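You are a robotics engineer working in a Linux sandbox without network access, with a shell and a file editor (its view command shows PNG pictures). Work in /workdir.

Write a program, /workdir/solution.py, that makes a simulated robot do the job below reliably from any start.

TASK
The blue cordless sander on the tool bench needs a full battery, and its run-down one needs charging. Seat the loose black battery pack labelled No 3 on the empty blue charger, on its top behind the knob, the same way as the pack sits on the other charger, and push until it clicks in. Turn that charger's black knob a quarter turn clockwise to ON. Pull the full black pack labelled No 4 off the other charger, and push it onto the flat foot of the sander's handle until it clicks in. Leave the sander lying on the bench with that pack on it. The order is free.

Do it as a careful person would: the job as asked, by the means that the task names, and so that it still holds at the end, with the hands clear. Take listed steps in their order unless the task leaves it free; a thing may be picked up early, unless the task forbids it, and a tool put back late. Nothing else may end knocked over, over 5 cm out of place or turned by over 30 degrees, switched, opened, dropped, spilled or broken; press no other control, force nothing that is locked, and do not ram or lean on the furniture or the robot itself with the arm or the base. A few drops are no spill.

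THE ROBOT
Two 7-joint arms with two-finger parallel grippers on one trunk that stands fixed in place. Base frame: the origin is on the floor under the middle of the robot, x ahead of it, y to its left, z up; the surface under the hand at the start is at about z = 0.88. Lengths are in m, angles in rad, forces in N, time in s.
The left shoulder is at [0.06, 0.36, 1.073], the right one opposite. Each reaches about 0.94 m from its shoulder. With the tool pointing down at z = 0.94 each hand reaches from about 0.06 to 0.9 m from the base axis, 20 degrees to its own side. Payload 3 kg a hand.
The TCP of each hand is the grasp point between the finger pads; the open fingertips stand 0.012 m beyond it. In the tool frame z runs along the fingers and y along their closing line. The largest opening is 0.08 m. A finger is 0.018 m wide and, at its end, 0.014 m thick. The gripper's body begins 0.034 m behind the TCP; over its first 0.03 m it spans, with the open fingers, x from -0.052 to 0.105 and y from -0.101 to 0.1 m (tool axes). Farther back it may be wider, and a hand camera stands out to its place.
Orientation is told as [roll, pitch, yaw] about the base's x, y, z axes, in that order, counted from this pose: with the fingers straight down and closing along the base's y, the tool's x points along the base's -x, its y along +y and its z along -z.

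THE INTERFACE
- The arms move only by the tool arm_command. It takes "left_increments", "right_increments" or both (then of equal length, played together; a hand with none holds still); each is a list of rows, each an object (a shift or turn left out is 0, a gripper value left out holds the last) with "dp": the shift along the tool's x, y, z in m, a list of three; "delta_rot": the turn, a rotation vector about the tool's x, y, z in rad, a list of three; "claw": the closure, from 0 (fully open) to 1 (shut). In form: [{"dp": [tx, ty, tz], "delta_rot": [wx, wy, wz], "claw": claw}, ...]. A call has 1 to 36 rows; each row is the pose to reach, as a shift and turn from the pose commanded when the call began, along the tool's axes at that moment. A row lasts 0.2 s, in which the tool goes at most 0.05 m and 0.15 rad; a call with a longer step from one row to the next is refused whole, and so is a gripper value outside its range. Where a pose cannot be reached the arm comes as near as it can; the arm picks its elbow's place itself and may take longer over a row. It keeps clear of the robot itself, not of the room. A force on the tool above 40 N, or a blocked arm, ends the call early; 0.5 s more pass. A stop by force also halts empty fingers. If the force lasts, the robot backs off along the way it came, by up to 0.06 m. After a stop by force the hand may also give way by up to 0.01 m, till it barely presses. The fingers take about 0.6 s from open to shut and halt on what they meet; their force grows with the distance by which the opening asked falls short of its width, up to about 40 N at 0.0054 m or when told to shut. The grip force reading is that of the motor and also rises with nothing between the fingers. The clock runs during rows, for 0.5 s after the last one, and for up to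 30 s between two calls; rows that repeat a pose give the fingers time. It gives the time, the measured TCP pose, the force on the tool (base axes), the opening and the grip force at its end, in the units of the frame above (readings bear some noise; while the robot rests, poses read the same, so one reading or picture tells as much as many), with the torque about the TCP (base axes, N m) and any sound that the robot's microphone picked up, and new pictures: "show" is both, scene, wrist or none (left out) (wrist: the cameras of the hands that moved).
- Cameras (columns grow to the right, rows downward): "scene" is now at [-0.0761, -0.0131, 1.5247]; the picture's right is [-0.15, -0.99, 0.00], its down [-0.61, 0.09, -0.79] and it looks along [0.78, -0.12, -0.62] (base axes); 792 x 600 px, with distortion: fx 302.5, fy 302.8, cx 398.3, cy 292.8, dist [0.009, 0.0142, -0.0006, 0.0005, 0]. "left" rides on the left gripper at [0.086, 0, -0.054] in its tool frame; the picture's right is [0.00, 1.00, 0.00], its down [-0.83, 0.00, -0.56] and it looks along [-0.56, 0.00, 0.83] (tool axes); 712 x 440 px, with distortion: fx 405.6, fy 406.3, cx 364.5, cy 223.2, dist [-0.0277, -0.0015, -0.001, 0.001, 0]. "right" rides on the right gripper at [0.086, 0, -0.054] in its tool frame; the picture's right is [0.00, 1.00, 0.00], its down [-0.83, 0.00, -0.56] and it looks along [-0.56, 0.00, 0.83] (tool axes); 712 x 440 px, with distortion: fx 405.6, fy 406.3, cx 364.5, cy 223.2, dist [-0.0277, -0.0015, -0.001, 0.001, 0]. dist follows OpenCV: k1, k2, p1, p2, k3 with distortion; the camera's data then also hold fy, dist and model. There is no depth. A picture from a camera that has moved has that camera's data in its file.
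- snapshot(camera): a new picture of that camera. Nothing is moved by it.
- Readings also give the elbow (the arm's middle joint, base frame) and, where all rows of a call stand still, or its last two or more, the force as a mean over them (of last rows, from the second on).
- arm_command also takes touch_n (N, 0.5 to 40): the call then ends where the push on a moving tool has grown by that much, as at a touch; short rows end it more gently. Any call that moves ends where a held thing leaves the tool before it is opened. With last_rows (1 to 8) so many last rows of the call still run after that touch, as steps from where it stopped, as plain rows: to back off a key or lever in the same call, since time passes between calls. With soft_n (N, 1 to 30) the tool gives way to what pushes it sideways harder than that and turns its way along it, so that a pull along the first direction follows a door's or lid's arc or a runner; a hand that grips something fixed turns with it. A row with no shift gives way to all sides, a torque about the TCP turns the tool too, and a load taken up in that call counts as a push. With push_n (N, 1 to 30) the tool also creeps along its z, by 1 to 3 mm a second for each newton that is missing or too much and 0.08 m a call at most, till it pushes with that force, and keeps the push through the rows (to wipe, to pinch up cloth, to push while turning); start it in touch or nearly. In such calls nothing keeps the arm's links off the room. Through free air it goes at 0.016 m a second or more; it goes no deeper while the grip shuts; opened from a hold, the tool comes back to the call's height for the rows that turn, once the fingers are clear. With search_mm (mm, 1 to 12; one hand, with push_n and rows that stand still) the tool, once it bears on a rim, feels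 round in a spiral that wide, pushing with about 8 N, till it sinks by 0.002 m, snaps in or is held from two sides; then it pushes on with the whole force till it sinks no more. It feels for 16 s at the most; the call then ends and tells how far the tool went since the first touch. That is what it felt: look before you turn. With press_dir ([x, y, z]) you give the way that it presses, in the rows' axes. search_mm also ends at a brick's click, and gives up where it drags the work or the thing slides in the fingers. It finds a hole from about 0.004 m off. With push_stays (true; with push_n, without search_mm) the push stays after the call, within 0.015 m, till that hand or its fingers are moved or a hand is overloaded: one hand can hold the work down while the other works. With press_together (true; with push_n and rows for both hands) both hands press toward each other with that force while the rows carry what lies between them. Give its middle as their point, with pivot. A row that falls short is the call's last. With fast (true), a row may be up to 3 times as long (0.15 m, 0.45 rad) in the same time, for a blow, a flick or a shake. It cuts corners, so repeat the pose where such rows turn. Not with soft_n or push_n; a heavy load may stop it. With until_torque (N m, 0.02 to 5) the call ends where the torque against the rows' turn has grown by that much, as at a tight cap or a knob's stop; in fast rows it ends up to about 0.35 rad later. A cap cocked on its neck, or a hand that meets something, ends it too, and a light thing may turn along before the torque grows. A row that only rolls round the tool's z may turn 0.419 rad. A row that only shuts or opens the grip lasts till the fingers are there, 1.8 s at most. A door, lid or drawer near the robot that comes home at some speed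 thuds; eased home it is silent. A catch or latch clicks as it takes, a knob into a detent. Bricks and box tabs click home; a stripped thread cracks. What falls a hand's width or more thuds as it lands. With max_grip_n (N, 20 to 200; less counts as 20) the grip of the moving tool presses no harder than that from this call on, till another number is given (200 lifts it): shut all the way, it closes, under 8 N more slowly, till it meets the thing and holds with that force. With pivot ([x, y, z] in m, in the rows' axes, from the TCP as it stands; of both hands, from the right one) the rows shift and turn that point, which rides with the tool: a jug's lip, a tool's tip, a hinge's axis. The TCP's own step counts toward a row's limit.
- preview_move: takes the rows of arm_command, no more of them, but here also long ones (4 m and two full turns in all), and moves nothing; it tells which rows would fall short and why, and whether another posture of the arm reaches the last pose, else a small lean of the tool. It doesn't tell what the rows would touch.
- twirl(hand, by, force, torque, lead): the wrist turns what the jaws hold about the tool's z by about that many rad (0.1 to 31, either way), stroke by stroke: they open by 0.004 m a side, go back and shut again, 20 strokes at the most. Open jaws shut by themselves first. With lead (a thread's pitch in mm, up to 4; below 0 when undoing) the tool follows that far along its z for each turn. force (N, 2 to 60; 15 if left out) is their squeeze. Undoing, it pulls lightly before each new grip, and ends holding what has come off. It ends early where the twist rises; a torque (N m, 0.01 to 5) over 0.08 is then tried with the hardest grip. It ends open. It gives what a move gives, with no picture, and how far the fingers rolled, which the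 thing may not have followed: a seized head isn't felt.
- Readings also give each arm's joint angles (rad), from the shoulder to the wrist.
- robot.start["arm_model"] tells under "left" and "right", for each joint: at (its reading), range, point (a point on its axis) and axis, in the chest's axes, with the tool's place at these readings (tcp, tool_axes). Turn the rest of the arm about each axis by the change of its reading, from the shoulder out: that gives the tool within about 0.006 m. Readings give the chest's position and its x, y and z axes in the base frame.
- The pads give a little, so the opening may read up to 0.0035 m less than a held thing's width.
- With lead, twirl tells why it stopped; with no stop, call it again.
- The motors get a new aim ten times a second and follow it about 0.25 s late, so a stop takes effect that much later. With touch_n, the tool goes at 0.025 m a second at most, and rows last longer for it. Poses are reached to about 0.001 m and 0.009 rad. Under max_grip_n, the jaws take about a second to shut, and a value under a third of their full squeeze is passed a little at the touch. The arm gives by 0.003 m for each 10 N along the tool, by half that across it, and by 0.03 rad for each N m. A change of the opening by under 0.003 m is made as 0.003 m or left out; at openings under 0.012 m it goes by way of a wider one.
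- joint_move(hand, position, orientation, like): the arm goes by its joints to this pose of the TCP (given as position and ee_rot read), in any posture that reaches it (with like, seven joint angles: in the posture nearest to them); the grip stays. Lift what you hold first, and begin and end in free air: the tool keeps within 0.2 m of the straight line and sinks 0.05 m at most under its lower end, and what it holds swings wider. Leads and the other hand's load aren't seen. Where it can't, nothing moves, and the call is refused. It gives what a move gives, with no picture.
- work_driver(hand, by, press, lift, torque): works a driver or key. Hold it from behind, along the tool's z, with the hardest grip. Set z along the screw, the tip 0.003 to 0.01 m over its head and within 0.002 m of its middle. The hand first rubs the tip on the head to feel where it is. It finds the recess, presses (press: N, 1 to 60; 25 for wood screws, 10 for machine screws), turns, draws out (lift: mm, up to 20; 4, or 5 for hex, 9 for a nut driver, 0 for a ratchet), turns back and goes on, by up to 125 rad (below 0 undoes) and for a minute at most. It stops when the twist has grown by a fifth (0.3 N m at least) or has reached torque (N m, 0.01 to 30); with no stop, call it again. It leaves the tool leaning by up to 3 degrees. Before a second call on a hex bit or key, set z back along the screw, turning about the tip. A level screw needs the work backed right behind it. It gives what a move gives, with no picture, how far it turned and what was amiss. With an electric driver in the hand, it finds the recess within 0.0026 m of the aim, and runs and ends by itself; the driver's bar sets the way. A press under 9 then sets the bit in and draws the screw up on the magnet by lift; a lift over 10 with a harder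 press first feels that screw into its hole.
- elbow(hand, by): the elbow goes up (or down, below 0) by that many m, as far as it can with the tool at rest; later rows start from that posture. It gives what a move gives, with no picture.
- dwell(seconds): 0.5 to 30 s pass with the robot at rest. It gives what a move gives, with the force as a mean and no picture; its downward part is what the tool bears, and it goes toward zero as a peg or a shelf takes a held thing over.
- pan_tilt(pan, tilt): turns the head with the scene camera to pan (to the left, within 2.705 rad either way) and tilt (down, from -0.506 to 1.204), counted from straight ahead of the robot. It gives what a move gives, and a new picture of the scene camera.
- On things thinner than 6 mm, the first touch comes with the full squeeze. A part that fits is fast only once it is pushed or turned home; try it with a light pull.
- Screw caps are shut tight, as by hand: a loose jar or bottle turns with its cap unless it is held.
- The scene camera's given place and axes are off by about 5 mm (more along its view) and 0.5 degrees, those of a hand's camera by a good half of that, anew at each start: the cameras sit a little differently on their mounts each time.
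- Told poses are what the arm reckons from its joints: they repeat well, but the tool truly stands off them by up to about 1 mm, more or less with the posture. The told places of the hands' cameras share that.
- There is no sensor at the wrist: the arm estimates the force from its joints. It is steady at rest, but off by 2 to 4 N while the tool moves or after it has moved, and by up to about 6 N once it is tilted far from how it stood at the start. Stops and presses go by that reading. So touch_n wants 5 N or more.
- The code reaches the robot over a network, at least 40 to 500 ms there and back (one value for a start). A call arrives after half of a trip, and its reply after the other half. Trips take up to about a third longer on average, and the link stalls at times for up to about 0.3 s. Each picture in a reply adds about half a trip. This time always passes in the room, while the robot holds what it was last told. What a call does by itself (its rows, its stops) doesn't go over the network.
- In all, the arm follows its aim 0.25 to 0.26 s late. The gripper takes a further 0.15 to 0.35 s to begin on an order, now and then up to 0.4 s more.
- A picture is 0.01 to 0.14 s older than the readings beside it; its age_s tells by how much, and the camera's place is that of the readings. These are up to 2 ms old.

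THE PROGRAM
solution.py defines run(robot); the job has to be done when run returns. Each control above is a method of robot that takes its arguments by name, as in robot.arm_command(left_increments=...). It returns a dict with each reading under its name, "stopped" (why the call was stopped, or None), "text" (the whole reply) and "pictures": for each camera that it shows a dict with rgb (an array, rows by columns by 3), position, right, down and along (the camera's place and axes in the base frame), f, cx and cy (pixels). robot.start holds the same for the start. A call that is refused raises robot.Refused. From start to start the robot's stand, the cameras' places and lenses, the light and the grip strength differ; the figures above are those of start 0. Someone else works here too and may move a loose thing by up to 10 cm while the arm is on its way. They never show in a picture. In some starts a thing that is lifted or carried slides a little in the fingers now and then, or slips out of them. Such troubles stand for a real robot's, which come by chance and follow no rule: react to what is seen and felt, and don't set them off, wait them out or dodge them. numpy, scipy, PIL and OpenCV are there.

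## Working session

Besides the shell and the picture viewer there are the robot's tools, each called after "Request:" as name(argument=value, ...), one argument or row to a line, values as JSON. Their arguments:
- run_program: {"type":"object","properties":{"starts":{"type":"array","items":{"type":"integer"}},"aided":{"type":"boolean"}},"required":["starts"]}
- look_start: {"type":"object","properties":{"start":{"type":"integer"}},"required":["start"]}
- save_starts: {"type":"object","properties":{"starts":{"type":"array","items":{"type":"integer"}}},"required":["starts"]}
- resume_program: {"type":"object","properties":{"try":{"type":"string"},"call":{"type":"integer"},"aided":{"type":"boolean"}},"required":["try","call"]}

Start 0 reads:
time_s: 0.0
left_position: [0.4476, 0.1874, 1.4162]
left_ee_rot: [0.0, 0.0, 0.0]
left_force: [0.0, 0.0, 0.0]
left_ft_torque: [0.0, 0.0, 0.0]
left_opening: 0.0799
left_gripper_force: 0.0
left_joint angles: [0.229, -0.216, 0.15, 1.389, 0.035, 1.965, 0.389]
left_elbow: [0.068, 0.345, 1.3991]
right_position: [0.3023, -0.1469, 1.4608]
right_ee_rot: [0.002, 0.0, 0.0]
right_force: [0.0, 0.0, 0.0]
right_ft_torque: [0.0, 0.0, 0.0]
right_opening: 0.0799
right_gripper_force: 0.2
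right_joint angles: [0.456, -0.414, 0.154, 1.422, 0.073, 2.126, 0.635]
right_elbow: [0.0071, -0.372, 1.3949]
chest position: [-0.0, 0.0001, 1.0731]
chest axes: [[1.0, 0.0, 0.0], [0.0, 1.0, 0.0], [0.0, 0.0, 1.0]]
head pan, tilt: [-0.148, 0.667]
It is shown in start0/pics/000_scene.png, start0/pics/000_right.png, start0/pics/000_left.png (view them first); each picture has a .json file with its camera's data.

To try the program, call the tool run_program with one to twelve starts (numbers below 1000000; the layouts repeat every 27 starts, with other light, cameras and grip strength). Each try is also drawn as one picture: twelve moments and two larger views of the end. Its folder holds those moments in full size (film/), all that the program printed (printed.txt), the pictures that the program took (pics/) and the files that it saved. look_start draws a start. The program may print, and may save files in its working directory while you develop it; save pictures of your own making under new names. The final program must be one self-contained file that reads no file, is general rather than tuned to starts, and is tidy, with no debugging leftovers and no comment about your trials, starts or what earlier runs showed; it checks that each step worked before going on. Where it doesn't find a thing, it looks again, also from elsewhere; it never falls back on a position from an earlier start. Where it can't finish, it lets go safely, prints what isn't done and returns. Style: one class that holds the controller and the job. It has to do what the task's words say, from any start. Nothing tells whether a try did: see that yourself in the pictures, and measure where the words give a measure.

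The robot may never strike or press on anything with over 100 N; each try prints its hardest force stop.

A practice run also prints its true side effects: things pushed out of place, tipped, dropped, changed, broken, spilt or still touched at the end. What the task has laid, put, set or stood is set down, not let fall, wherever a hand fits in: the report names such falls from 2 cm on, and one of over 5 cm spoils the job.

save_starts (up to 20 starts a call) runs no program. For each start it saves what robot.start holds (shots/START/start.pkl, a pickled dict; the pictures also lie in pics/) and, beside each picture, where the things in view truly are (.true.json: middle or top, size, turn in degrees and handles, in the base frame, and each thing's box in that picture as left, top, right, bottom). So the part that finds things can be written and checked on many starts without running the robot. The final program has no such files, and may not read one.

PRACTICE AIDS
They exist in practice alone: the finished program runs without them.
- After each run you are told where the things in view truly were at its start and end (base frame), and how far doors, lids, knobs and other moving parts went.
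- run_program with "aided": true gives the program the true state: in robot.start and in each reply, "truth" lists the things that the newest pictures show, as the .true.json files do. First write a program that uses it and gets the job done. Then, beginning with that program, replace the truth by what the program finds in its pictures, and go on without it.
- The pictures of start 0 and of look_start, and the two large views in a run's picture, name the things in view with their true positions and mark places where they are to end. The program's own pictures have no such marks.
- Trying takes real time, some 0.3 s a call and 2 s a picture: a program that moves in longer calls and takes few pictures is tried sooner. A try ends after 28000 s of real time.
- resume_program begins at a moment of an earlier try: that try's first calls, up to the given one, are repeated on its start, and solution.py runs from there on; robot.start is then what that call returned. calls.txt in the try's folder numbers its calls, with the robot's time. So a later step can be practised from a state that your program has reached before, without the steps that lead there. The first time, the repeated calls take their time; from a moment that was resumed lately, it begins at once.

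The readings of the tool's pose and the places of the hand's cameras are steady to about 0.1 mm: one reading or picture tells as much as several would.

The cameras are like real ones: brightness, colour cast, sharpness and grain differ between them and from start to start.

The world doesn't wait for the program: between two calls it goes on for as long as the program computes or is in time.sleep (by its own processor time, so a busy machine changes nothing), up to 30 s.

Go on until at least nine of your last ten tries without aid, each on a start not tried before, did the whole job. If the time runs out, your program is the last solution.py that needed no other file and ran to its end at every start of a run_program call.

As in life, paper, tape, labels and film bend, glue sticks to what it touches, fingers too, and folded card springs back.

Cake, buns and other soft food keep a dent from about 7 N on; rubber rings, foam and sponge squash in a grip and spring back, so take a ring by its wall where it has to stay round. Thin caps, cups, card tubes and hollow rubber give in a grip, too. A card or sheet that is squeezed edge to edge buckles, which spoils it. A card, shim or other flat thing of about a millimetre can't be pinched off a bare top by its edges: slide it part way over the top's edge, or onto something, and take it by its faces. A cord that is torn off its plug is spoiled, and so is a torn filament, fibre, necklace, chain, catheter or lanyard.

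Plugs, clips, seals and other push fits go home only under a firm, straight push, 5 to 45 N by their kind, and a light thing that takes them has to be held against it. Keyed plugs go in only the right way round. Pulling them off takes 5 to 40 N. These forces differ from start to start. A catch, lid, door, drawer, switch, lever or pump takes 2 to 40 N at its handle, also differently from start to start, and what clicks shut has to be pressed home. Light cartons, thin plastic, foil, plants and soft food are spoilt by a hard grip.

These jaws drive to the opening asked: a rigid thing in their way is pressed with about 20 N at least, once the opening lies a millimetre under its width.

```bash
cd /workdir; ls -laR . | head -50; cat start0/pics/*.json; nproc; free -g; python3 -c "import cv2, scipy, numpy; print(cv2.__version__, scipy.__version__, numpy.__version__)"; python3 --version
```

```text
.:
total 16
drwxr-xr-x  4 agent agent 4096 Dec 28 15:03 .
drwxr-xr-x 22 root  root  4096 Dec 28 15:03 ..
drwxr-xr-x  2 agent agent 4096 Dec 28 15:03 pics
drwxr-xr-x  3 agent agent 4096 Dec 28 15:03 start0

./pics:
total 8
drwxr-xr-x 2 agent agent 4096 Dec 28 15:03 .
drwxr-xr-x 4 agent agent 4096 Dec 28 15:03 ..

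./start0:
total 12
drwxr-xr-x 3 agent agent 4096 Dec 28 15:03 .
drwxr-xr-x 4 agent agent 4096 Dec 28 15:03 ..
drwxr-xr-x 2 agent agent 4096 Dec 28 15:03 pics

./start0/pics:
total 1408
drwxr-xr-x 2 agent agent   4096 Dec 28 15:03 .
drwxr-xr-x 3 agent agent   4096 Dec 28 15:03 ..
-rw-r--r-- 1 agent agent    275 Jan  1  1970 000_left.json
-rw-r--r-- 1 agent agent 343009 Jan  1  1970 000_left.png
-rw-r--r-- 1 agent agent    274 Jan  1  1970 000_right.json
-rw-r--r-- 1 agent agent 457444 Jan  1  1970 000_right.png
-rw-r--r-- 1 agent agent    278 Jan  1  1970 000_scene.json
-rw-r--r-- 1 agent agent 616392 Jan  1  1970 000_scene.png
{"position": [0.3607, 0.1876, 1.4701], "right": [-0.0004, 1.0, -0.0008], "down": [0.8274, 0.0008, 0.5615], "along": [0.5615, -0.0004, -0.8274], "f": 405.6, "cx": 364.5, "cy": 223.2, "fy": 406.3, "dist": [-0.0277, -0.0015, -0.001, 0.001, 0], "model": "radial", "age_s": 0.044}{"position": [0.2172, -0.1475, 1.5144], "right": [0.0003, 1.0, -0.0001], "down": [0.8271, -0.0002, 0.562], "along": [0.562, -0.0003, -0.8271], "f": 405.6, "cx": 364.5, "cy": 223.2, "fy": 406.3, "dist": [-0.0277, -0.0015, -0.001, 0.001, 0], "model": "radial", "age_s": 0.019}{"position": [-0.0761, -0.0131, 1.5247], "right": [-0.1474, -0.9891, 0.0], "down": [-0.6122, 0.0912, -0.7854], "along": [0.7769, -0.1158, -0.6189], "f": 302.5, "cx": 398.3, "cy": 292.8, "fy": 302.8, "dist": [0.009, 0.0142, -0.0006, 0.0005, 0], "model": "radial", "age_s": 0.032}2
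               total        used        free      shared  buff/cache   available
Mem:               3           0           3           0           0           3
Swap:              0           0           0
4.12.0 1.16.1 2.3.5
Python 3.13.15
```

View /workdir/start0/pics/000_scene.png

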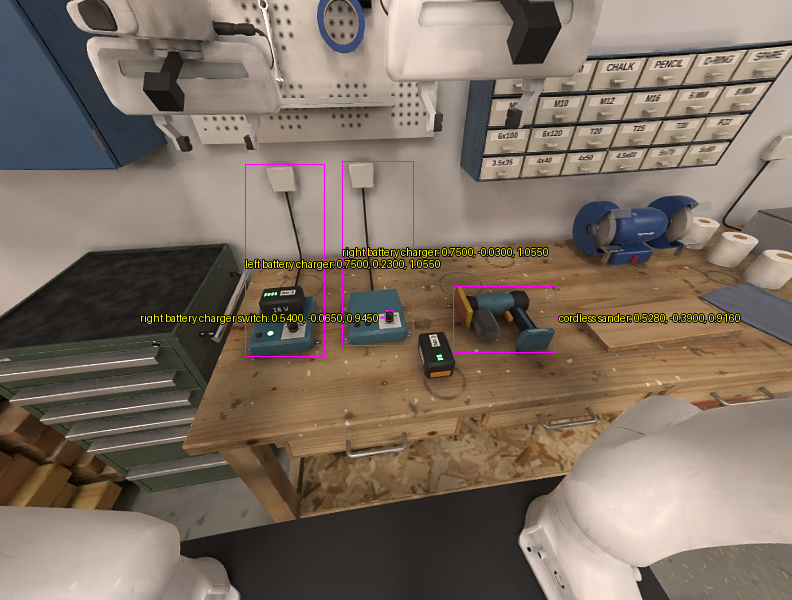

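View /workdir/start0/pics/000_right.png

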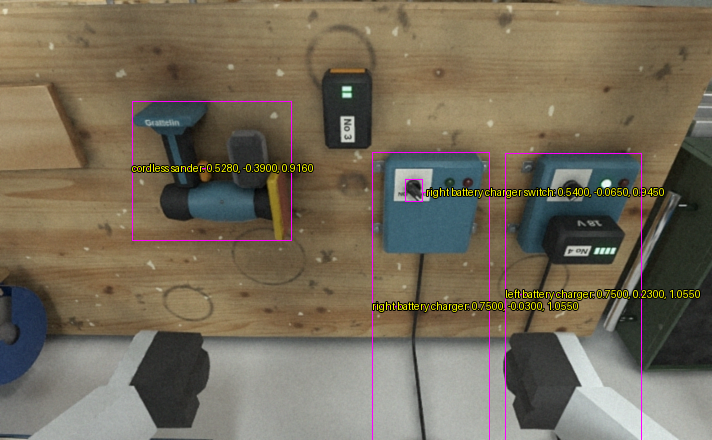

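View /workdir/start0/pics/000_left.png

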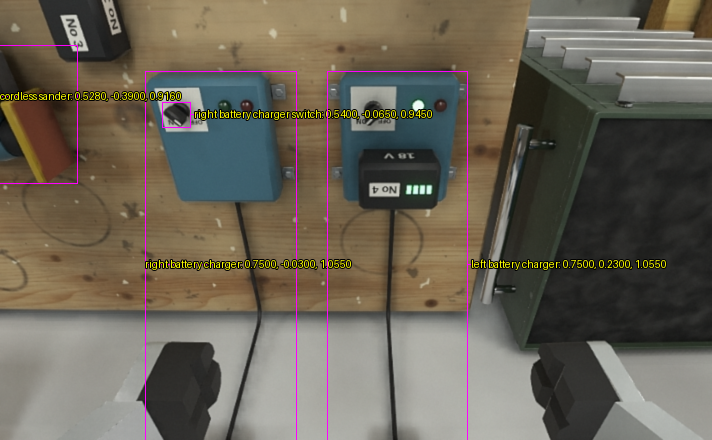

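Request:
save_starts(
  starts=[0,1,2,3,4,5,6,7,8,9,10,11,12,13],
)

```text
shots/0: start.pkl, pics/000_scene.true.json, pics/000_right.true.json, pics/000_left.true.json
shots/1: start.pkl, pics/000_scene.true.json, pics/000_right.true.json, pics/000_left.true.json
shots/2: start.pkl, pics/000_scene.true.json, pics/000_right.true.json, pics/000_left.true.json
shots/3: start.pkl, pics/000_scene.true.json, pics/000_right.true.json, pics/000_left.true.json
shots/4: start.pkl, pics/000_scene.true.json, pics/000_right.true.json, pics/000_left.true.json
shots/5: start.pkl, pics/000_scene.true.json, pics/000_right.true.json, pics/000_left.true.json
shots/6: start.pkl, pics/000_scene.true.json, pics/000_right.true.json, pics/000_left.true.json
shots/7: start.pkl, pics/000_scene.true.json, pics/000_right.true.json, pics/000_left.true.json
shots/8: start.pkl, pics/000_scene.true.json, pics/000_right.true.json, pics/000_left.true.json
shots/9: start.pkl, pics/000_scene.true.json, pics/000_right.true.json, pics/000_left.true.json
shots/10: start.pkl, pics/000_scene.true.json, pics/000_right.true.json, pics/000_left.true.json
shots/11: start.pkl, pics/000_scene.true.json, pics/000_right.true.json, pics/000_left.true.json
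shots/12: start.pkl, pics/000_scene.true.json, pics/000_right.true.json, pics/000_left.true.json
shots/13: start.pkl, pics/000_scene.true.json, pics/000_right.true.json, pics/000_left.true.json
```

```bash
cd /workdir; ls -R shots | head -40; cat shots/0/pics/*scene.true.json
```

```text
shots:
0
1
10
11
12
13
2
3
4
5
6
7
8
9

shots/0:
pics
start.pkl

shots/0/pics:
000_left.json
000_left.png
000_left.true.json
000_right.json
000_right.png
000_right.true.json
000_scene.json
000_scene.png
000_scene.true.json

shots/1:
pics
start.pkl

shots/1/pics:
000_left.json
000_left.png
000_left.true.json
000_right.json
{"time_s": 0.0, "things": [{"name": "right battery charger", "centre": [0.75, -0.03, 1.055], "size": [0.2, 0.5, 0.35], "yaw": -90.0, "tilt": 0, "foot_top_z": [0.88, 1.23], "box": [342, 161, 413, 345]}, {"name": "right battery charger switch", "centre": [0.54, -0.065, 0.945], "handles": [[0.54, -0.065, 0.952]], "moves": "turns", "axis": [0.0, 0.0, -1.0], "pivot": [0.54, -0.065, 0.93], "now": 0.0, "shut_open": [0.0, 90.0], "box": [385, 310, 393, 323]}, {"name": "left battery charger", "centre": [0.75, 0.23, 1.055], "size": [0.2, 0.5, 0.35], "yaw": -90.0, "tilt": 0, "foot_top_z": [0.88, 1.23], "box": [245, 164, 324, 356]}, {"name": "cordless sander", "centre": [0.528, -0.39, 0.916], "size": [0.212, 0.072, 0.224], "yaw": -90.0, "tilt": 90, "foot_top_z": [0.88, 0.952], "handles": [[0.485, -0.442, 0.916]], "box": [453, 286, 555, 352]}]}
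```

```bash
cd /workdir; cat > /tmp/a.py <<'E'
import json,pickle,glob
import numpy as np
from PIL import Image
for s in range(14):
    d=pickle.load(open(f'shots/{s}/start.pkl','rb'))
    if s==0:
        for k,v in d.items():
            if k!='pictures': print(k,':',v)
        for k,v in d['pictures'].items(): print(k,{a:b for a,b in v.items() if a!='rgb'})
    print('==',s,d['left_position'],d['right_position'],d.get('head pan, tilt'))
    seen={}
    for c in ['scene','left','right']:
        for t in json.load(open(f'shots/{s}/pics/000_{c}.true.json'))['things']:
            seen[t['name']]=t
    for t in seen.values(): print('  ',{k:v for k,v in t.items() if k not in('box','moves','axis','shut_open')})
ims=[Image.open(f'shots/{s}/pics/000_scene.png') for s in range(1,13)]
for k in range(3):
    W=Image.new('RGB',(792*2,1200))
    for i in range(4): W.paste(ims[k*4+i],((i%2)*792,(i//2)*600))
    W.save(f'/tmp/m{k}.png')
E
python3 /tmp/a.py
```

```text
stopped : None
text : time_s: 0.0
left_position: [0.4476, 0.1874, 1.4162]
left_ee_rot: [0.0, 0.0, 0.0]
left_force: [0.0, 0.0, 0.0]
left_ft_torque: [0.0, 0.0, 0.0]
left_opening: 0.0799
left_gripper_force: 0.0
left_joint angles: [0.229, -0.216, 0.15, 1.389, 0.035, 1.965, 0.389]
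left_elbow: [0.068, 0.345, 1.3991]
right_position: [0.3023, -0.1469, 1.4608]
right_ee_rot: [0.002, 0.0, 0.0]
right_force: [0.0, 0.0, 0.0]
right_ft_torque: [0.0, 0.0, 0.0]
right_opening: 0.0799
right_gripper_force: 0.2
right_joint angles: [0.456, -0.414, 0.154, 1.422, 0.073, 2.126, 0.635]
right_elbow: [0.0071, -0.372, 1.3949]
chest position: [-0.0, 0.0001, 1.0731]
chest axes: [[1.0, 0.0, 0.0], [0.0, 1.0, 0.0], [0.0, 0.0, 1.0]]
head pan, tilt: [-0.148, 0.667]
time_s : 0.0
left_position : [0.4476, 0.1874, 1.4162]
left_ee_rot : [0.0, 0.0, 0.0]
left_force : [0.0, 0.0, 0.0]
left_ft_torque : [0.0, 0.0, 0.0]
left_opening : 0.0799
left_gripper_force : 0.0
left_joint angles : [0.229, -0.216, 0.15, 1.389, 0.035, 1.965, 0.389]
left_elbow : [0.068, 0.345, 1.3991]
right_position : [0.3023, -0.1469, 1.4608]
right_ee_rot : [0.002, 0.0, 0.0]
right_force : [0.0, 0.0, 0.0]
right_ft_torque : [0.0, 0.0, 0.0]
right_opening : 0.0799
right_gripper_force : 0.2
right_joint angles : [0.456, -0.414, 0.154, 1.422, 0.073, 2.126, 0.635]
right_elbow : [0.0071, -0.372, 1.3949]
chest position : [-0.0, 0.0001, 1.0731]
chest axes : [[1.0, 0.0, 0.0], [0.0, 1.0, 0.0], [0.0, 0.0, 1.0]]
head pan, tilt : [-0.148, 0.667]
arm_model : {'left': {'at': [0.22864, -0.21712, 0.14957, 1.39015, 0.03491, 1.96611, 0.38851], 'range': [[-2.86234, 2.86234], [-1.72788, 1.72788], [-2.86234, 2.86234], [0.10472, 3.03687], [-2.86234, 2.86234], [-0.57596, 3.12414], [-3.64774, 2.07694]], 'point': [[0.06, 0.36, 0.0], [0.06, 0.36, 0.0], [-0.0063, 0.3754, 0.3086], [0.0685, 0.3454, 0.3262], [0.366, 0.2206, 0.5501], [0.366, 0.2206, 0.5501], [0.4475, 0.1873, 0.4431]], 'axis': [[0.0, 0.0, -1.0], [0.2266, 0.974, 0.0], [0.2099, -0.0488, -0.9765], [0.3659, 0.9301, 0.0321], [-0.8542, 0.3493, -0.3851], [0.3785, 0.9256, 0.0], [0.0, 0.0, 1.0]], 'slides':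 [False, False, False, False, False, False, False], 'tcp': [0.4475, 0.1873, 0.3431], 'tool_axes': [[-1.0, -0.0002, 0.0], [-0.0002, 1.0, 0.0], [0.0, 0.0, -1.0]]}, 'right': {'at': [0.4564, -0.41364, 0.15307, 1.42262, 0.07295, 2.12599, 0.63547], 'range': [[-2.86234, 2.86234], [-1.72788, 1.72788], [-2.86234, 2.86234], [0.10472, 3.03687], [-2.86234, 2.86234], [-0.57596, 3.12414], [-3.64774, 2.07694]], 'point': [[0.06, -0.36, 0.0], [0.06, -0.36, 0.0], [-0.054, -0.416, 0.2894], [0.0075, -0.3718, 0.3221], [0.2315, -0.1993, 0.5948], [0.2315, -0.1993, 0.5948], [0.3024, -0.147, 0.4879]], 'axis': [[0.0, 0.0, 1.0], [-0.4407, 0.8977, 0.0], [-0.3608, -0.1771, 0.9157], [-0.5609, 0.8256, -0.0613], [0.6838, 0.5037, 0.528], [-0.5934, 0.8049, 0.0006], [0.0005, 0.0012, -1.0]], 'slides': [False, False, False, False, False, False, False], 'tcp': [0.3025, -0.1469, 0.3879], 'tool_axes': [[-1.0, 0.0001, -0.0005], [0.0001, 1.0, 0.0012], [0.0005, 0.0012, -1.0]]}}
scene {'position': array([-0.0761, -0.0131,  1.5247]), 'right': array([-0.1474, -0.9891,  0.    ]), 'down': array([-0.6122,  0.0912, -0.7854]), 'along': array([ 0.7769, -0.1158, -0.6189]), 'f': 302.5, 'cx': 398.3, 'cy': 292.8, 'fy': 302.8, 'dist': array([ 0.009 ,  0.0142, -0.0006,  0.0005,  0.    ]), 'model': 'radial', 'age_s': 0.032}
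right {'position': array([ 0.2172, -0.1475,  1.5144]), 'right': array([ 3.e-04,  1.e+00, -1.e-04]), 'down': array([ 8.271e-01, -2.000e-04,  5.620e-01]), 'along': array([ 5.620e-01, -3.000e-04, -8.271e-01]), 'f': 405.6, 'cx': 364.5, 'cy': 223.2, 'fy': 406.3, 'dist': array([-0.0277, -0.0015, -0.001 ,  0.001 ,  0.    ]), 'model': 'radial', 'age_s': 0.019}
left {'position': array([0.3607, 0.1876, 1.4701]), 'right': array([-4.e-04,  1.e+00, -8.e-04]), 'down': array([8.274e-01, 8.000e-04, 5.615e-01]), 'along': array([ 5.615e-01, -4.000e-04, -8.274e-01]), 'f': 405.6, 'cx': 364.5, 'cy': 223.2, 'fy': 406.3, 'dist': array([-0.0277, -0.0015, -0.001 ,  0.001 ,  0.    ]), 'model': 'radial', 'age_s': 0.044}
== 0 [0.4476, 0.1874, 1.4162] [0.3023, -0.1469, 1.4608] [-0.148, 0.667]
   {'name': 'right battery charger', 'centre': [0.75, -0.03, 1.055], 'size': [0.2, 0.5, 0.35], 'yaw': -90.0, 'tilt': 0, 'foot_top_z': [0.88, 1.23]}
   {'name': 'right battery charger switch', 'centre': [0.54, -0.065, 0.945], 'handles': [[0.54, -0.065, 0.952]], 'pivot': [0.54, -0.065, 0.93], 'now': 0.0}
   {'name': 'left battery charger', 'centre': [0.75, 0.23, 1.055], 'size': [0.2, 0.5, 0.35], 'yaw': -90.0, 'tilt': 0, 'foot_top_z': [0.88, 1.23]}
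   {'name': 'cordless sander', 'centre': [0.528, -0.39, 0.916], 'size': [0.212, 0.072, 0.224], 'yaw': -90.0, 'tilt': 90, 'foot_top_z': [0.88, 0.952], 'handles': [[0.485, -0.442, 0.916]]}
== 1 [0.4184, 0.245, 1.4084] [0.3954, -0.1103, 1.3957] [0.04, 0.653]
   {'name': 'right battery charger', 'centre': [0.75, 0.07, 1.055], 'size': [0.2, 0.5, 0.35], 'yaw': -90.0, 'tilt': 0, 'foot_top_z': [0.88, 1.23]}
   {'name': 'right battery charger switch', 'centre': [0.54, 0.035, 0.945], 'handles': [[0.54, 0.035, 0.952]], 'pivot': [0.54, 0.035, 0.93], 'now': 0.0}
   {'name': 'left battery charger', 'centre': [0.75, 0.33, 1.055], 'size': [0.2, 0.5, 0.35], 'yaw': -90.0, 'tilt': 0, 'foot_top_z': [0.88, 1.23]}
   {'name': 'cordless sander', 'centre': [0.528, -0.29, 0.916], 'size': [0.212, 0.072, 0.224], 'yaw': -90.0, 'tilt': 90, 'foot_top_z': [0.88, 0.952], 'handles': [[0.485, -0.342, 0.916]]}
== 2 [0.3192, 0.1041, 1.465] [0.4563, -0.164, 1.3872] [-0.072, 0.583]
   {'name': 'right battery charger', 'centre': [0.75, 0.02, 1.055], 'size': [0.2, 0.5, 0.35], 'yaw': -90.0, 'tilt': 0, 'foot_top_z': [0.88, 1.23]}
   {'name': 'right battery charger switch', 'centre': [0.54, -0.015, 0.945], 'handles': [[0.54, -0.015, 0.952]], 'pivot': [0.54, -0.015, 0.93], 'now': 0.0}
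   {'name': 'left battery charger', 'centre': [0.75, 0.28, 1.055], 'size': [0.2, 0.5, 0.35], 'yaw': -90.0, 'tilt': 0, 'foot_top_z': [0.88, 1.23]}
   {'name': 'cordless sander', 'centre': [0.528, -0.34, 0.916], 'size': [0.212, 0.072, 0.224], 'yaw': -90.0, 'tilt': 90, 'foot_top_z': [0.88, 0.952], 'handles': [[0.485, -0.392, 0.916]]}
== 3 [0.3747, 0.1676, 1.4311] [0.4862, -0.2397, 1.3782] [-0.019, 0.665]
   {'name': 'right battery charger', 'centre': [0.75, -0.03, 1.055], 'size': [0.2, 0.5, 0.35], 'yaw': -90.0, 'tilt': 0, 'foot_top_z': [0.88, 1.23]}
   {'name': 'right battery charger switch', 'centre': [0.54, -0.065, 0.945], 'handles': [[0.54, -0.065, 0.952]], 'pivot': [0.54, -0.065, 0.93], 'now': 0.0}
   {'name': 'left battery charger', 'centre': [0.75, 0.23, 1.055], 'size': [0.2, 0.5, 0.35], 'yaw': -90.0, 'tilt': 0, 'foot_top_z': [0.88, 1.23]}
   {'name': 'cordless sander', 'centre': [0.528, -0.39, 0.916], 'size': [0.212, 0.072, 0.224], 'yaw': -90.0, 'tilt': 90, 'foot_top_z': [0.88, 0.952], 'handles': [[0.485, -0.442, 0.916]]}
== 4 [0.406, 0.2658, 1.4314] [0.4712, -0.1155, 1.3775] [0.014, 0.675]
   {'name': 'right battery charger', 'centre': [0.75, 0.07, 1.055], 'size': [0.2, 0.5, 0.35], 'yaw': -90.0, 'tilt': 0, 'foot_top_z': [0.88, 1.23]}
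   {'name': 'right battery charger switch', 'centre': [0.54, 0.035, 0.945], 'handles': [[0.54, 0.035, 0.952]], 'pivot': [0.54, 0.035, 0.93], 'now': 0.0}
   {'name': 'left battery charger', 'centre': [0.75, 0.33, 1.055], 'size': [0.2, 0.5, 0.35], 'yaw': -90.0, 'tilt': 0, 'foot_top_z': [0.88, 1.23]}
   {'name': 'cordless sander', 'centre': [0.528, -0.29, 0.916], 'size': [0.212, 0.072, 0.224], 'yaw': -90.0, 'tilt': 90, 'foot_top_z': [0.88, 0.952], 'handles': [[0.485, -0.342, 0.916]]}
== 5 [0.4907, 0.2083, 1.3858] [0.3865, -0.1385, 1.4138] [0.042, 0.674]
   {'name': 'right battery charger', 'centre': [0.75, 0.02, 1.055], 'size': [0.2, 0.5, 0.35], 'yaw': -90.0, 'tilt': 0, 'foot_top_z': [0.88, 1.23]}
   {'name': 'right battery charger switch', 'centre': [0.54, -0.015, 0.945], 'handles': [[0.54, -0.015, 0.952]], 'pivot': [0.54, -0.015, 0.93], 'now': 0.0}
   {'name': 'left battery charger', 'centre': [0.75, 0.28, 1.055], 'size': [0.2, 0.5, 0.35], 'yaw': -90.0, 'tilt': 0, 'foot_top_z': [0.88, 1.23]}
   {'name': 'cordless sander', 'centre': [0.528, -0.34, 0.916], 'size': [0.212, 0.072, 0.224], 'yaw': -90.0, 'tilt': 90, 'foot_top_z': [0.88, 0.952], 'handles': [[0.485, -0.392, 0.916]]}
   {'name': 'left battery charger switch', 'centre': [0.54, 0.245, 0.945], 'handles': [[0.54, 0.245, 0.952]], 'pivot': [0.54, 0.245, 0.93], 'now': 90.0}
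== 6 [0.4447, 0.1942, 1.4199] [0.3797, -0.1565, 1.4396] [-0.098, 0.721]
   {'name': 'right battery charger', 'centre': [0.75, -0.03, 1.055], 'size': [0.2, 0.5, 0.35], 'yaw': -90.0, 'tilt': 0, 'foot_top_z': [0.88, 1.23]}
   {'name': 'right battery charger switch', 'centre': [0.54, -0.065, 0.945], 'handles': [[0.54, -0.065, 0.952]], 'pivot': [0.54, -0.065, 0.93], 'now': 0.0}
   {'name': 'left battery charger', 'centre': [0.75, 0.23, 1.055], 'size': [0.2, 0.5, 0.35], 'yaw': -90.0, 'tilt': 0, 'foot_top_z': [0.88, 1.23]}
   {'name': 'cordless sander', 'centre': [0.528, -0.39, 0.916], 'size': [0.212, 0.072, 0.224], 'yaw': -90.0, 'tilt': 90, 'foot_top_z': [0.88, 0.952], 'handles': [[0.485, -0.442, 0.916]]}
== 7 [0.4341, 0.2162, 1.4248] [0.4008, -0.0906, 1.3841] [0.059, 0.661]
   {'name': 'right battery charger', 'centre': [0.75, 0.07, 1.055], 'size': [0.2, 0.5, 0.35], 'yaw': -90.0, 'tilt': 0, 'foot_top_z': [0.88, 1.23]}
   {'name': 'right battery charger switch', 'centre': [0.54, 0.035, 0.945], 'handles': [[0.54, 0.035, 0.952]], 'pivot': [0.54, 0.035, 0.93], 'now': 0.0}
   {'name': 'left battery charger', 'centre': [0.75, 0.33, 1.055], 'size': [0.2, 0.5, 0.35], 'yaw': -90.0, 'tilt': 0, 'foot_top_z': [0.88, 1.23]}
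   {'name': 'cordless sander', 'centre': [0.528, -0.29, 0.916], 'size': [0.212, 0.072, 0.224], 'yaw': -90.0, 'tilt': 90, 'foot_top_z': [0.88, 0.952], 'handles': [[0.485, -0.342, 0.916]]}
== 8 [0.3143, 0.119, 1.4564] [0.4525, -0.1744, 1.3926] [-0.051, 0.581]
   {'name': 'right battery charger', 'centre': [0.75, 0.02, 1.055], 'size': [0.2, 0.5, 0.35], 'yaw': -90.0, 'tilt': 0, 'foot_top_z': [0.88, 1.23]}
   {'name': 'right battery charger switch', 'centre': [0.54, -0.015, 0.945], 'handles': [[0.54, -0.015, 0.952]], 'pivot': [0.54, -0.015, 0.93], 'now': 0.0}
   {'name': 'left battery charger', 'centre': [0.75, 0.28, 1.055], 'size': [0.2, 0.5, 0.35], 'yaw': -90.0, 'tilt': 0, 'foot_top_z': [0.88, 1.23]}
   {'name': 'cordless sander', 'centre': [0.528, -0.34, 0.916], 'size': [0.212, 0.072, 0.224], 'yaw': -90.0, 'tilt': 90, 'foot_top_z': [0.88, 0.952], 'handles': [[0.485, -0.392, 0.916]]}
== 9 [0.4724, 0.1113, 1.3404] [0.3464, -0.2202, 1.4667] [-0.08, 0.487]
   {'name': 'right battery charger', 'centre': [0.75, -0.03, 1.055], 'size': [0.2, 0.5, 0.35], 'yaw': -90.0, 'tilt': 0, 'foot_top_z': [0.88, 1.23]}
   {'name': 'right battery charger switch', 'centre': [0.54, -0.065, 0.945], 'handles': [[0.54, -0.065, 0.952]], 'pivot': [0.54, -0.065, 0.93], 'now': 0.0}
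   {'name': 'left battery charger', 'centre': [0.75, 0.23, 1.055], 'size': [0.2, 0.5, 0.35], 'yaw': -90.0, 'tilt': 0, 'foot_top_z': [0.88, 1.23]}
   {'name': 'cordless sander', 'centre': [0.528, -0.39, 0.916], 'size': [0.212, 0.072, 0.224], 'yaw': -90.0, 'tilt': 90, 'foot_top_z': [0.88, 0.952], 'handles': [[0.485, -0.442, 0.916]]}
   {'name': 'left battery charger switch', 'centre': [0.54, 0.195, 0.945], 'handles': [[0.54, 0.195, 0.952]], 'pivot': [0.54, 0.195, 0.93], 'now': 90.0}
   {'name': 'battery pack', 'centre': [0.63, 0.23, 0.96], 'size': [0.11, 0.072, 0.06], 'yaw': -90.0, 'tilt': 0, 'foot_top_z': [0.93, 0.99]}
== 10 [0.5106, 0.2724, 1.3679] [0.3196, -0.1035, 1.4404] [0.08, 0.586]
   {'name': 'right battery charger', 'centre': [0.75, 0.07, 1.055], 'size': [0.2, 0.5, 0.35], 'yaw': -90.0, 'tilt': 0, 'foot_top_z': [0.88, 1.23]}
   {'name': 'right battery charger switch', 'centre': [0.54, 0.035, 0.945], 'handles': [[0.54, 0.035, 0.952]], 'pivot': [0.54, 0.035, 0.93], 'now': 0.0}
   {'name': 'left battery charger', 'centre': [0.75, 0.33, 1.055], 'size': [0.2, 0.5, 0.35], 'yaw': -90.0, 'tilt': 0, 'foot_top_z': [0.88, 1.23]}
   {'name': 'cordless sander', 'centre': [0.528, -0.29, 0.916], 'size': [0.212, 0.072, 0.224], 'yaw': -90.0, 'tilt': 90, 'foot_top_z': [0.88, 0.952], 'handles': [[0.485, -0.342, 0.916]]}
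   {'name': 'left battery charger switch', 'centre': [0.54, 0.295, 0.945], 'handles': [[0.54, 0.295, 0.952]], 'pivot': [0.54, 0.295, 0.93], 'now': 90.0}
   {'name': 'battery pack', 'centre': [0.63, 0.33, 0.96], 'size': [0.11, 0.072, 0.06], 'yaw': -90.0, 'tilt': 0, 'foot_top_z': [0.93, 0.99]}
== 11 [0.4246, 0.2353, 1.4368] [0.3856, -0.1388, 1.4234] [-0.058, 0.67]
   {'name': 'right battery charger', 'centre': [0.75, 0.02, 1.055], 'size': [0.2, 0.5, 0.35], 'yaw': -90.0, 'tilt': 0, 'foot_top_z': [0.88, 1.23]}
   {'name': 'right battery charger switch', 'centre': [0.54, -0.015, 0.945], 'handles': [[0.54, -0.015, 0.952]], 'pivot': [0.54, -0.015, 0.93], 'now': 0.0}
   {'name': 'left battery charger', 'centre': [0.75, 0.28, 1.055], 'size': [0.2, 0.5, 0.35], 'yaw': -90.0, 'tilt': 0, 'foot_top_z': [0.88, 1.23]}
   {'name': 'cordless sander', 'centre': [0.528, -0.34, 0.916], 'size': [0.212, 0.072, 0.224], 'yaw': -90.0, 'tilt': 90, 'foot_top_z': [0.88, 0.952], 'handles': [[0.485, -0.392, 0.916]]}
== 12 [0.3209, 0.1002, 1.464] [0.3801, -0.1538, 1.4256] [-0.061, 0.665]
   {'name': 'right battery charger', 'centre': [0.75, -0.03, 1.055], 'size': [0.2, 0.5, 0.35], 'yaw': -90.0, 'tilt': 0, 'foot_top_z': [0.88, 1.23]}
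   {'name': 'right battery charger switch', 'centre': [0.54, -0.065, 0.945], 'handles': [[0.54, -0.065, 0.952]], 'pivot': [0.54, -0.065, 0.93], 'now': 0.0}
   {'name': 'left battery charger', 'centre': [0.75, 0.23, 1.055], 'size': [0.2, 0.5, 0.35], 'yaw': -90.0, 'tilt': 0, 'foot_top_z': [0.88, 1.23]}
   {'name': 'cordless sander', 'centre': [0.528, -0.39, 0.916], 'size': [0.212, 0.072, 0.224], 'yaw': -90.0, 'tilt': 90, 'foot_top_z': [0.88, 0.952], 'handles': [[0.485, -0.442, 0.916]]}
== 13 [0.3674, 0.183, 1.4458] [0.4506, -0.1804, 1.375] [0.002, 0.565]
   {'name': 'right battery charger', 'centre': [0.75, 0.07, 1.055], 'size': [0.2, 0.5, 0.35], 'yaw': -90.0, 'tilt': 0, 'foot_top_z': [0.88, 1.23]}
   {'name': 'right battery charger switch', 'centre': [0.54, 0.035, 0.945], 'handles': [[0.54, 0.035, 0.952]], 'pivot': [0.54, 0.035, 0.93], 'now': 0.0}
   {'name': 'left battery charger', 'centre': [0.75, 0.33, 1.055], 'size': [0.2, 0.5, 0.35], 'yaw': -90.0, 'tilt': 0, 'foot_top_z': [0.88, 1.23]}
   {'name': 'cordless sander', 'centre': [0.528, -0.29, 0.916], 'size': [0.212, 0.072, 0.224], 'yaw': -90.0, 'tilt': 90, 'foot_top_z': [0.88, 0.952], 'handles': [[0.485, -0.342, 0.916]]}
```

View /tmp/m0.png

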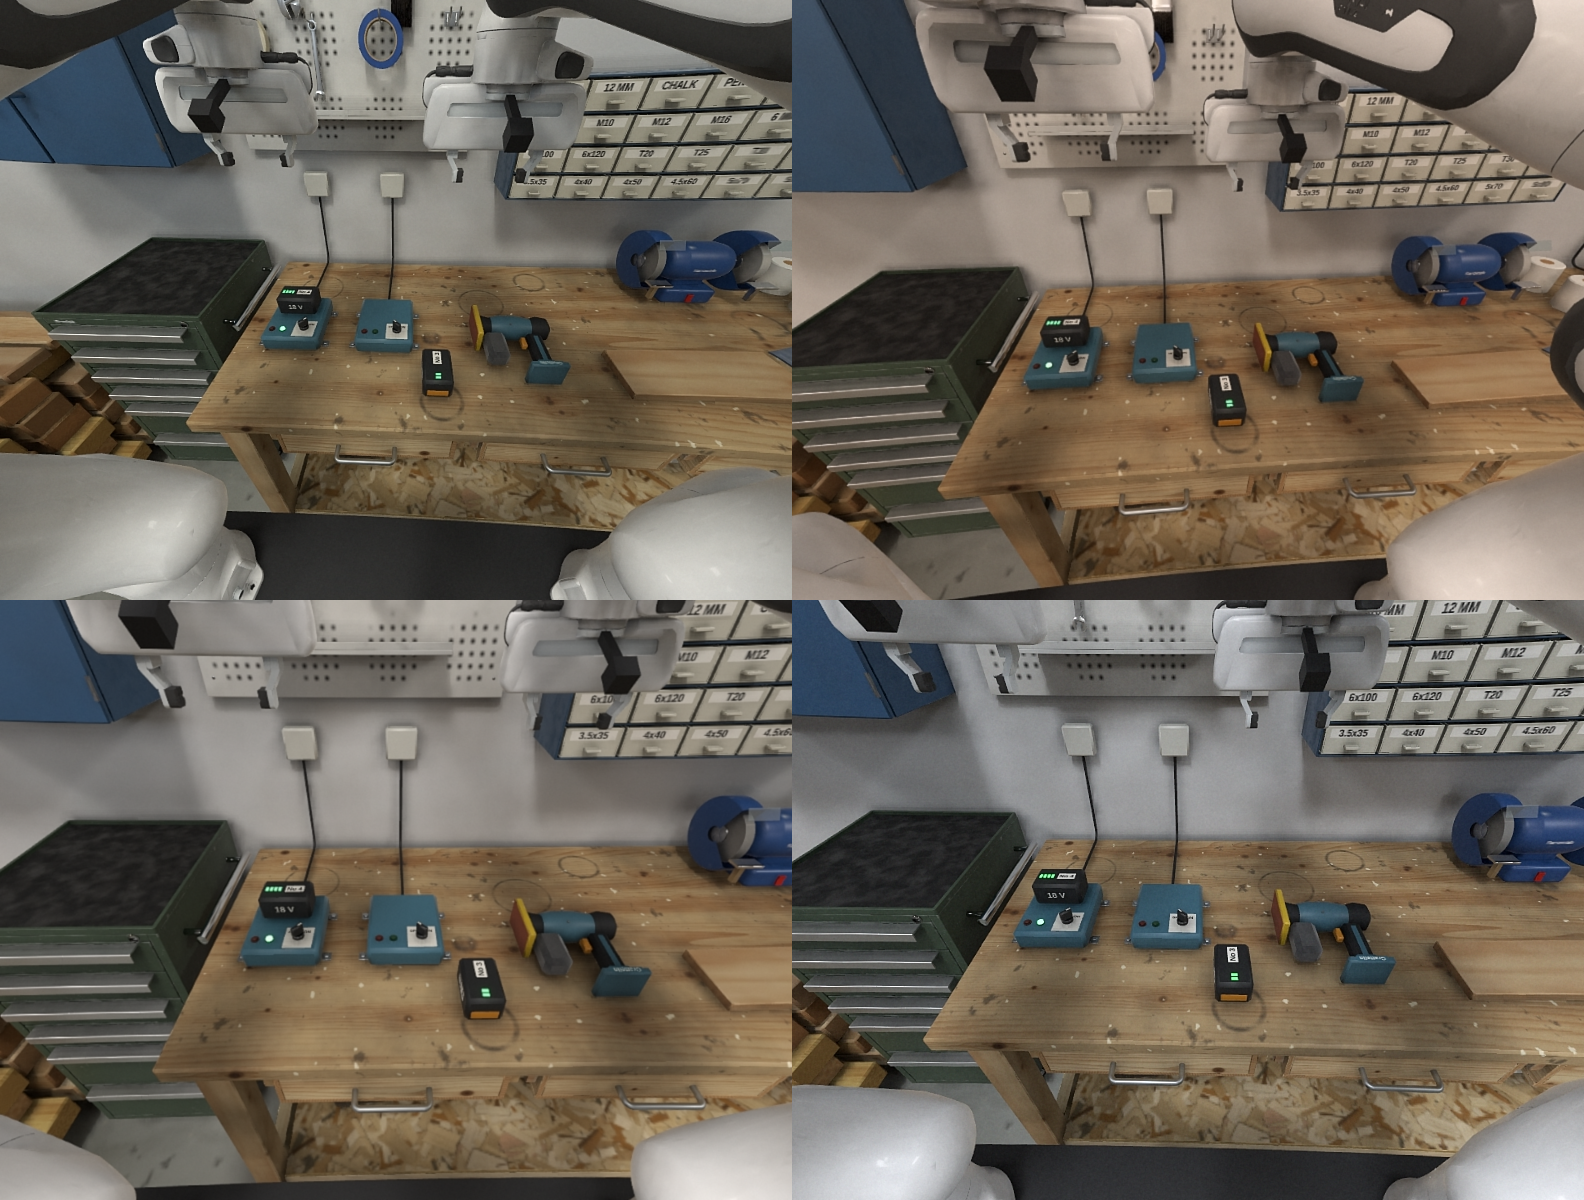

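```bash
cd /workdir; mkdir -p dev; cat > dev/util.py <<'E'
import json,pickle,glob
import numpy as np, cv2
from PIL import Image
def loadpic(path):
    d=json.load(open(path[:-4]+'.json'))
    d={k:(np.array(v) if isinstance(v,list) else v) for k,v in d.items()}
    d['rgb']=np.array(Image.open(path).convert('RGB'))
    return d
def project(c,P):
    P=np.asarray(P,float)-c['position']
    z=P@c['along']; x=P@c['right']/z; y=P@c['down']/z
    k1,k2,p1,p2,k3=c.get('dist',np.zeros(5))
    r2=x*x+y*y; g=1+r2*(k1+r2*(k2+r2*k3))
    xd=x*g+2*p1*x*y+p2*(r2+2*x*x); yd=y*g+p1*(r2+2*y*y)+2*p2*x*y
    return np.stack([c['f']*xd+c['cx'],c.get('fy',c['f'])*yd+c['cy']],-1)
def ortho(c,z,x0,x1,y0,y1,res):
    X,Y=np.meshgrid(np.arange(x1,x0,-res),np.arange(y1,y0,-res),indexing='ij')
    uv=project(c,np.stack([X,Y,np.full_like(X,z)],-1)).astype(np.float32)
    return cv2.remap(c['rgb'],uv[...,0],uv[...,1],cv2.INTER_CUBIC)
E
cat > /tmp/a.py <<'E'
import sys; sys.path.insert(0,'dev')
from util import *
T=[]
for s in range(14):
    c=loadpic(f'shots/{s}/pics/000_scene.png')
    y=[-0.03,0.07,0.02][s%3]
    T.append(ortho(c,0.93,0.3,0.75,y-0.55,y+0.4,0.002)[:225,:475])
    print(s,c['f'],c['dist'],c['model'],c['rgb'].shape,c['position'])
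    for h in ['left','right']:
        c=loadpic(f'shots/{s}/pics/000_{h}.png');d=pickle.load(open(f'shots/{s}/start.pkl','rb'))
        print('    ',c['f'],c['dist'],c['model'],c['rgb'].shape,(c['position']-d[h+'_position']).round(4),c['along'])
T.append(T[0]*0)
Image.fromarray(np.vstack([np.hstack(T[i*3:i*3+3]) for i in range(5)])).save('/tmp/m.png')
E
python3 /tmp/a.py
```

```text
0 302.5 [ 0.009   0.0142 -0.0006  0.0005  0.    ] radial (600, 792, 3) [-0.0761 -0.0131  1.5247]
     405.6 [-0.0277 -0.0015 -0.001   0.001   0.    ] radial (440, 712, 3) [-0.0869  0.0002  0.0539] [ 5.615e-01 -4.000e-04 -8.274e-01]
     405.6 [-0.0277 -0.0015 -0.001   0.001   0.    ] radial (440, 712, 3) [-0.0851 -0.0006  0.0536] [ 5.620e-01 -3.000e-04 -8.271e-01]
1 305.4 [ 0.009   0.0142 -0.0006  0.0005  0.    ] radial (600, 792, 3) [-0.0746  0.0036  1.526 ]
     405.6 [-0.0277 -0.0015 -0.001   0.001   0.    ] radial (440, 712, 3) [-0.087   0.0002  0.0539] [ 0.5637 -0.0016 -0.8259]
     405.6 [-0.0277 -0.0015 -0.001   0.001   0.    ] radial (440, 712, 3) [-0.0853 -0.0007  0.0537] [ 0.5627 -0.0016 -0.8267]
2 331.0 [ 0.009   0.0142 -0.0006  0.0005  0.    ] radial (600, 792, 3) [-0.0724 -0.0065  1.5323]
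     405.6 [-0.0277 -0.0015 -0.001   0.001   0.    ] radial (440, 712, 3) [-0.0863  0.0004  0.0541] [ 5.622e-01 -5.000e-04 -8.270e-01]
     405.6 [-0.0277 -0.0015 -0.001   0.001   0.    ] radial (440, 712, 3) [-0.0857 -0.0009  0.0541] [ 5.629e-01  4.000e-04 -8.265e-01]
3 397.8 [ 0.009   0.0142 -0.0006  0.0005  0.    ] radial (600, 792, 3) [-0.075  -0.0017  1.525 ]
     405.6 [-0.0277 -0.0015 -0.001   0.001   0.    ] radial (440, 712, 3) [-0.0856  0.0002  0.054 ] [ 0.5613  0.003  -0.8276]
     405.6 [-0.0277 -0.0015 -0.001   0.001   0.    ] radial (440, 712, 3) [-0.0873 -0.0002  0.0537] [ 0.5633  0.0029 -0.8262]
4 371.9 [ 0.009   0.0142 -0.0006  0.0005  0.    ] radial (600, 792, 3) [-7.530e-02  1.200e-03  1.524e+00]
     405.6 [-0.0277 -0.0015 -0.001   0.001   0.    ] radial (440, 712, 3) [-0.0856 -0.0004  0.0542] [ 5.635e-01 -1.000e-04 -8.261e-01]
     405.6 [-0.0277 -0.0015 -0.001   0.001   0.    ] radial (440, 712, 3) [-0.087   0.0006  0.0537] [ 5.631e-01  2.000e-04 -8.265e-01]
5 385.1 [ 0.009   0.0142 -0.0006  0.0005  0.    ] radial (600, 792, 3) [-0.0754  0.0038  1.5242]
     405.6 [-0.0277 -0.0015 -0.001   0.001   0.    ] radial (440, 712, 3) [-0.0859 -0.0007  0.0539] [ 5.634e-01  3.000e-04 -8.262e-01]
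     405.6 [-0.0277 -0.0015 -0.001   0.001   0.    ] radial (440, 712, 3) [-0.087   0.0013  0.0537] [ 5.613e-01 -5.000e-04 -8.276e-01]
6 343.3 [ 0.009   0.0142 -0.0006  0.0005  0.    ] radial (600, 792, 3) [-0.0776 -0.0085  1.52  ]
     405.6 [-0.0277 -0.0015 -0.001   0.001   0.    ] radial (440, 712, 3) [-0.0864  0.0005  0.0542] [ 5.629e-01  6.000e-04 -8.265e-01]
     405.6 [-0.0277 -0.0015 -0.001   0.001   0.    ] radial (440, 712, 3) [-0.086  -0.0004  0.0537] [ 5.627e-01 -2.000e-04 -8.267e-01]
7 344.0 [ 0.009   0.0142 -0.0006  0.0005  0.    ] radial (600, 792, 3) [-0.075   0.0052  1.5253]
     405.6 [-0.0277 -0.0015 -0.001   0.001   0.    ] radial (440, 712, 3) [-0.0868  0.0004  0.0541] [ 5.622e-01 -3.000e-04 -8.270e-01]
     405.6 [-0.0277 -0.0015 -0.001   0.001   0.    ] radial (440, 712, 3) [-0.0856 -0.0006  0.0536] [ 5.622e-01 -5.000e-04 -8.270e-01]
8 328.4 [ 0.009   0.0142 -0.0006  0.0005  0.    ] radial (600, 792, 3) [-0.0723 -0.0047  1.5325]
     405.6 [-0.0277 -0.0015 -0.001   0.001   0.    ] radial (440, 712, 3) [-0.0863  0.0001  0.0536] [ 0.5628 -0.0028 -0.8266]
     405.6 [-0.0277 -0.0015 -0.001   0.001   0.    ] radial (440, 712, 3) [-0.0872  0.      0.054 ] [ 0.5632 -0.0028 -0.8264]
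9 305.8 [ 0.009   0.0142 -0.0006  0.0005  0.    ] radial (600, 792, 3) [-0.0699 -0.0076  1.5414]
     405.6 [-0.0277 -0.0015 -0.001   0.001   0.    ] radial (440, 712, 3) [-0.0868  0.0001  0.0538] [ 5.645e-01 -7.000e-04 -8.254e-01]
     405.6 [-0.0277 -0.0015 -0.001   0.001   0.    ] radial (440, 712, 3) [-0.0854 -0.0004  0.054 ] [ 5.636e-01 -7.000e-04 -8.261e-01]
10 355.1 [ 0.009   0.0142 -0.0006  0.0005  0.    ] radial (600, 792, 3) [-0.0725  0.0073  1.5321]
     405.6 [-0.0277 -0.0015 -0.001   0.001   0.    ] radial (440, 712, 3) [-0.087   0.0004  0.0542] [ 0.5624 -0.0009 -0.8268]
     405.6 [-0.0277 -0.0015 -0.001   0.001   0.    ] radial (440, 712, 3) [-0.0854 -0.0005  0.054 ] [ 0.5625 -0.001  -0.8268]
11 346.1 [ 0.009   0.0142 -0.0006  0.0005  0.    ] radial (600, 792, 3) [-0.0753 -0.005   1.5245]
     405.6 [-0.0277 -0.0015 -0.001   0.001   0.    ] radial (440, 712, 3) [-0.0858 -0.0007  0.054 ] [ 5.619e-01  1.000e-04 -8.272e-01]
     405.6 [-0.0277 -0.0015 -0.001   0.001   0.    ] radial (440, 712, 3) [-0.0867  0.0007  0.0538] [ 5.635e-01 -1.000e-04 -8.261e-01]
12 358.8 [ 0.009   0.0142 -0.0006  0.0005  0.    ] radial (600, 792, 3) [-0.0751 -0.0054  1.5249]
     405.6 [-0.0277 -0.0015 -0.001   0.001   0.    ] radial (440, 712, 3) [-0.0858  0.      0.0541] [ 5.628e-01 -5.000e-04 -8.265e-01]
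     405.6 [-0.0277 -0.0015 -0.001   0.001   0.    ] radial (440, 712, 3) [-0.0867 -0.0002  0.0539] [ 5.629e-01 -1.000e-04 -8.265e-01]
13 318.4 [ 0.009   0.0142 -0.0006  0.0005  0.    ] radial (600, 792, 3) [-7.160e-02  1.000e-04  1.534e+00]
     405.6 [-0.0277 -0.0015 -0.001   0.001   0.    ] radial (440, 712, 3) [-0.0868 -0.0004  0.054 ] [ 5.624e-01 -8.000e-04 -8.268e-01]
     405.6 [-0.0277 -0.0015 -0.001   0.001   0.    ] radial (440, 712, 3) [-0.0849  0.0004  0.0535] [ 5.620e-01 -8.000e-04 -8.272e-01]
```

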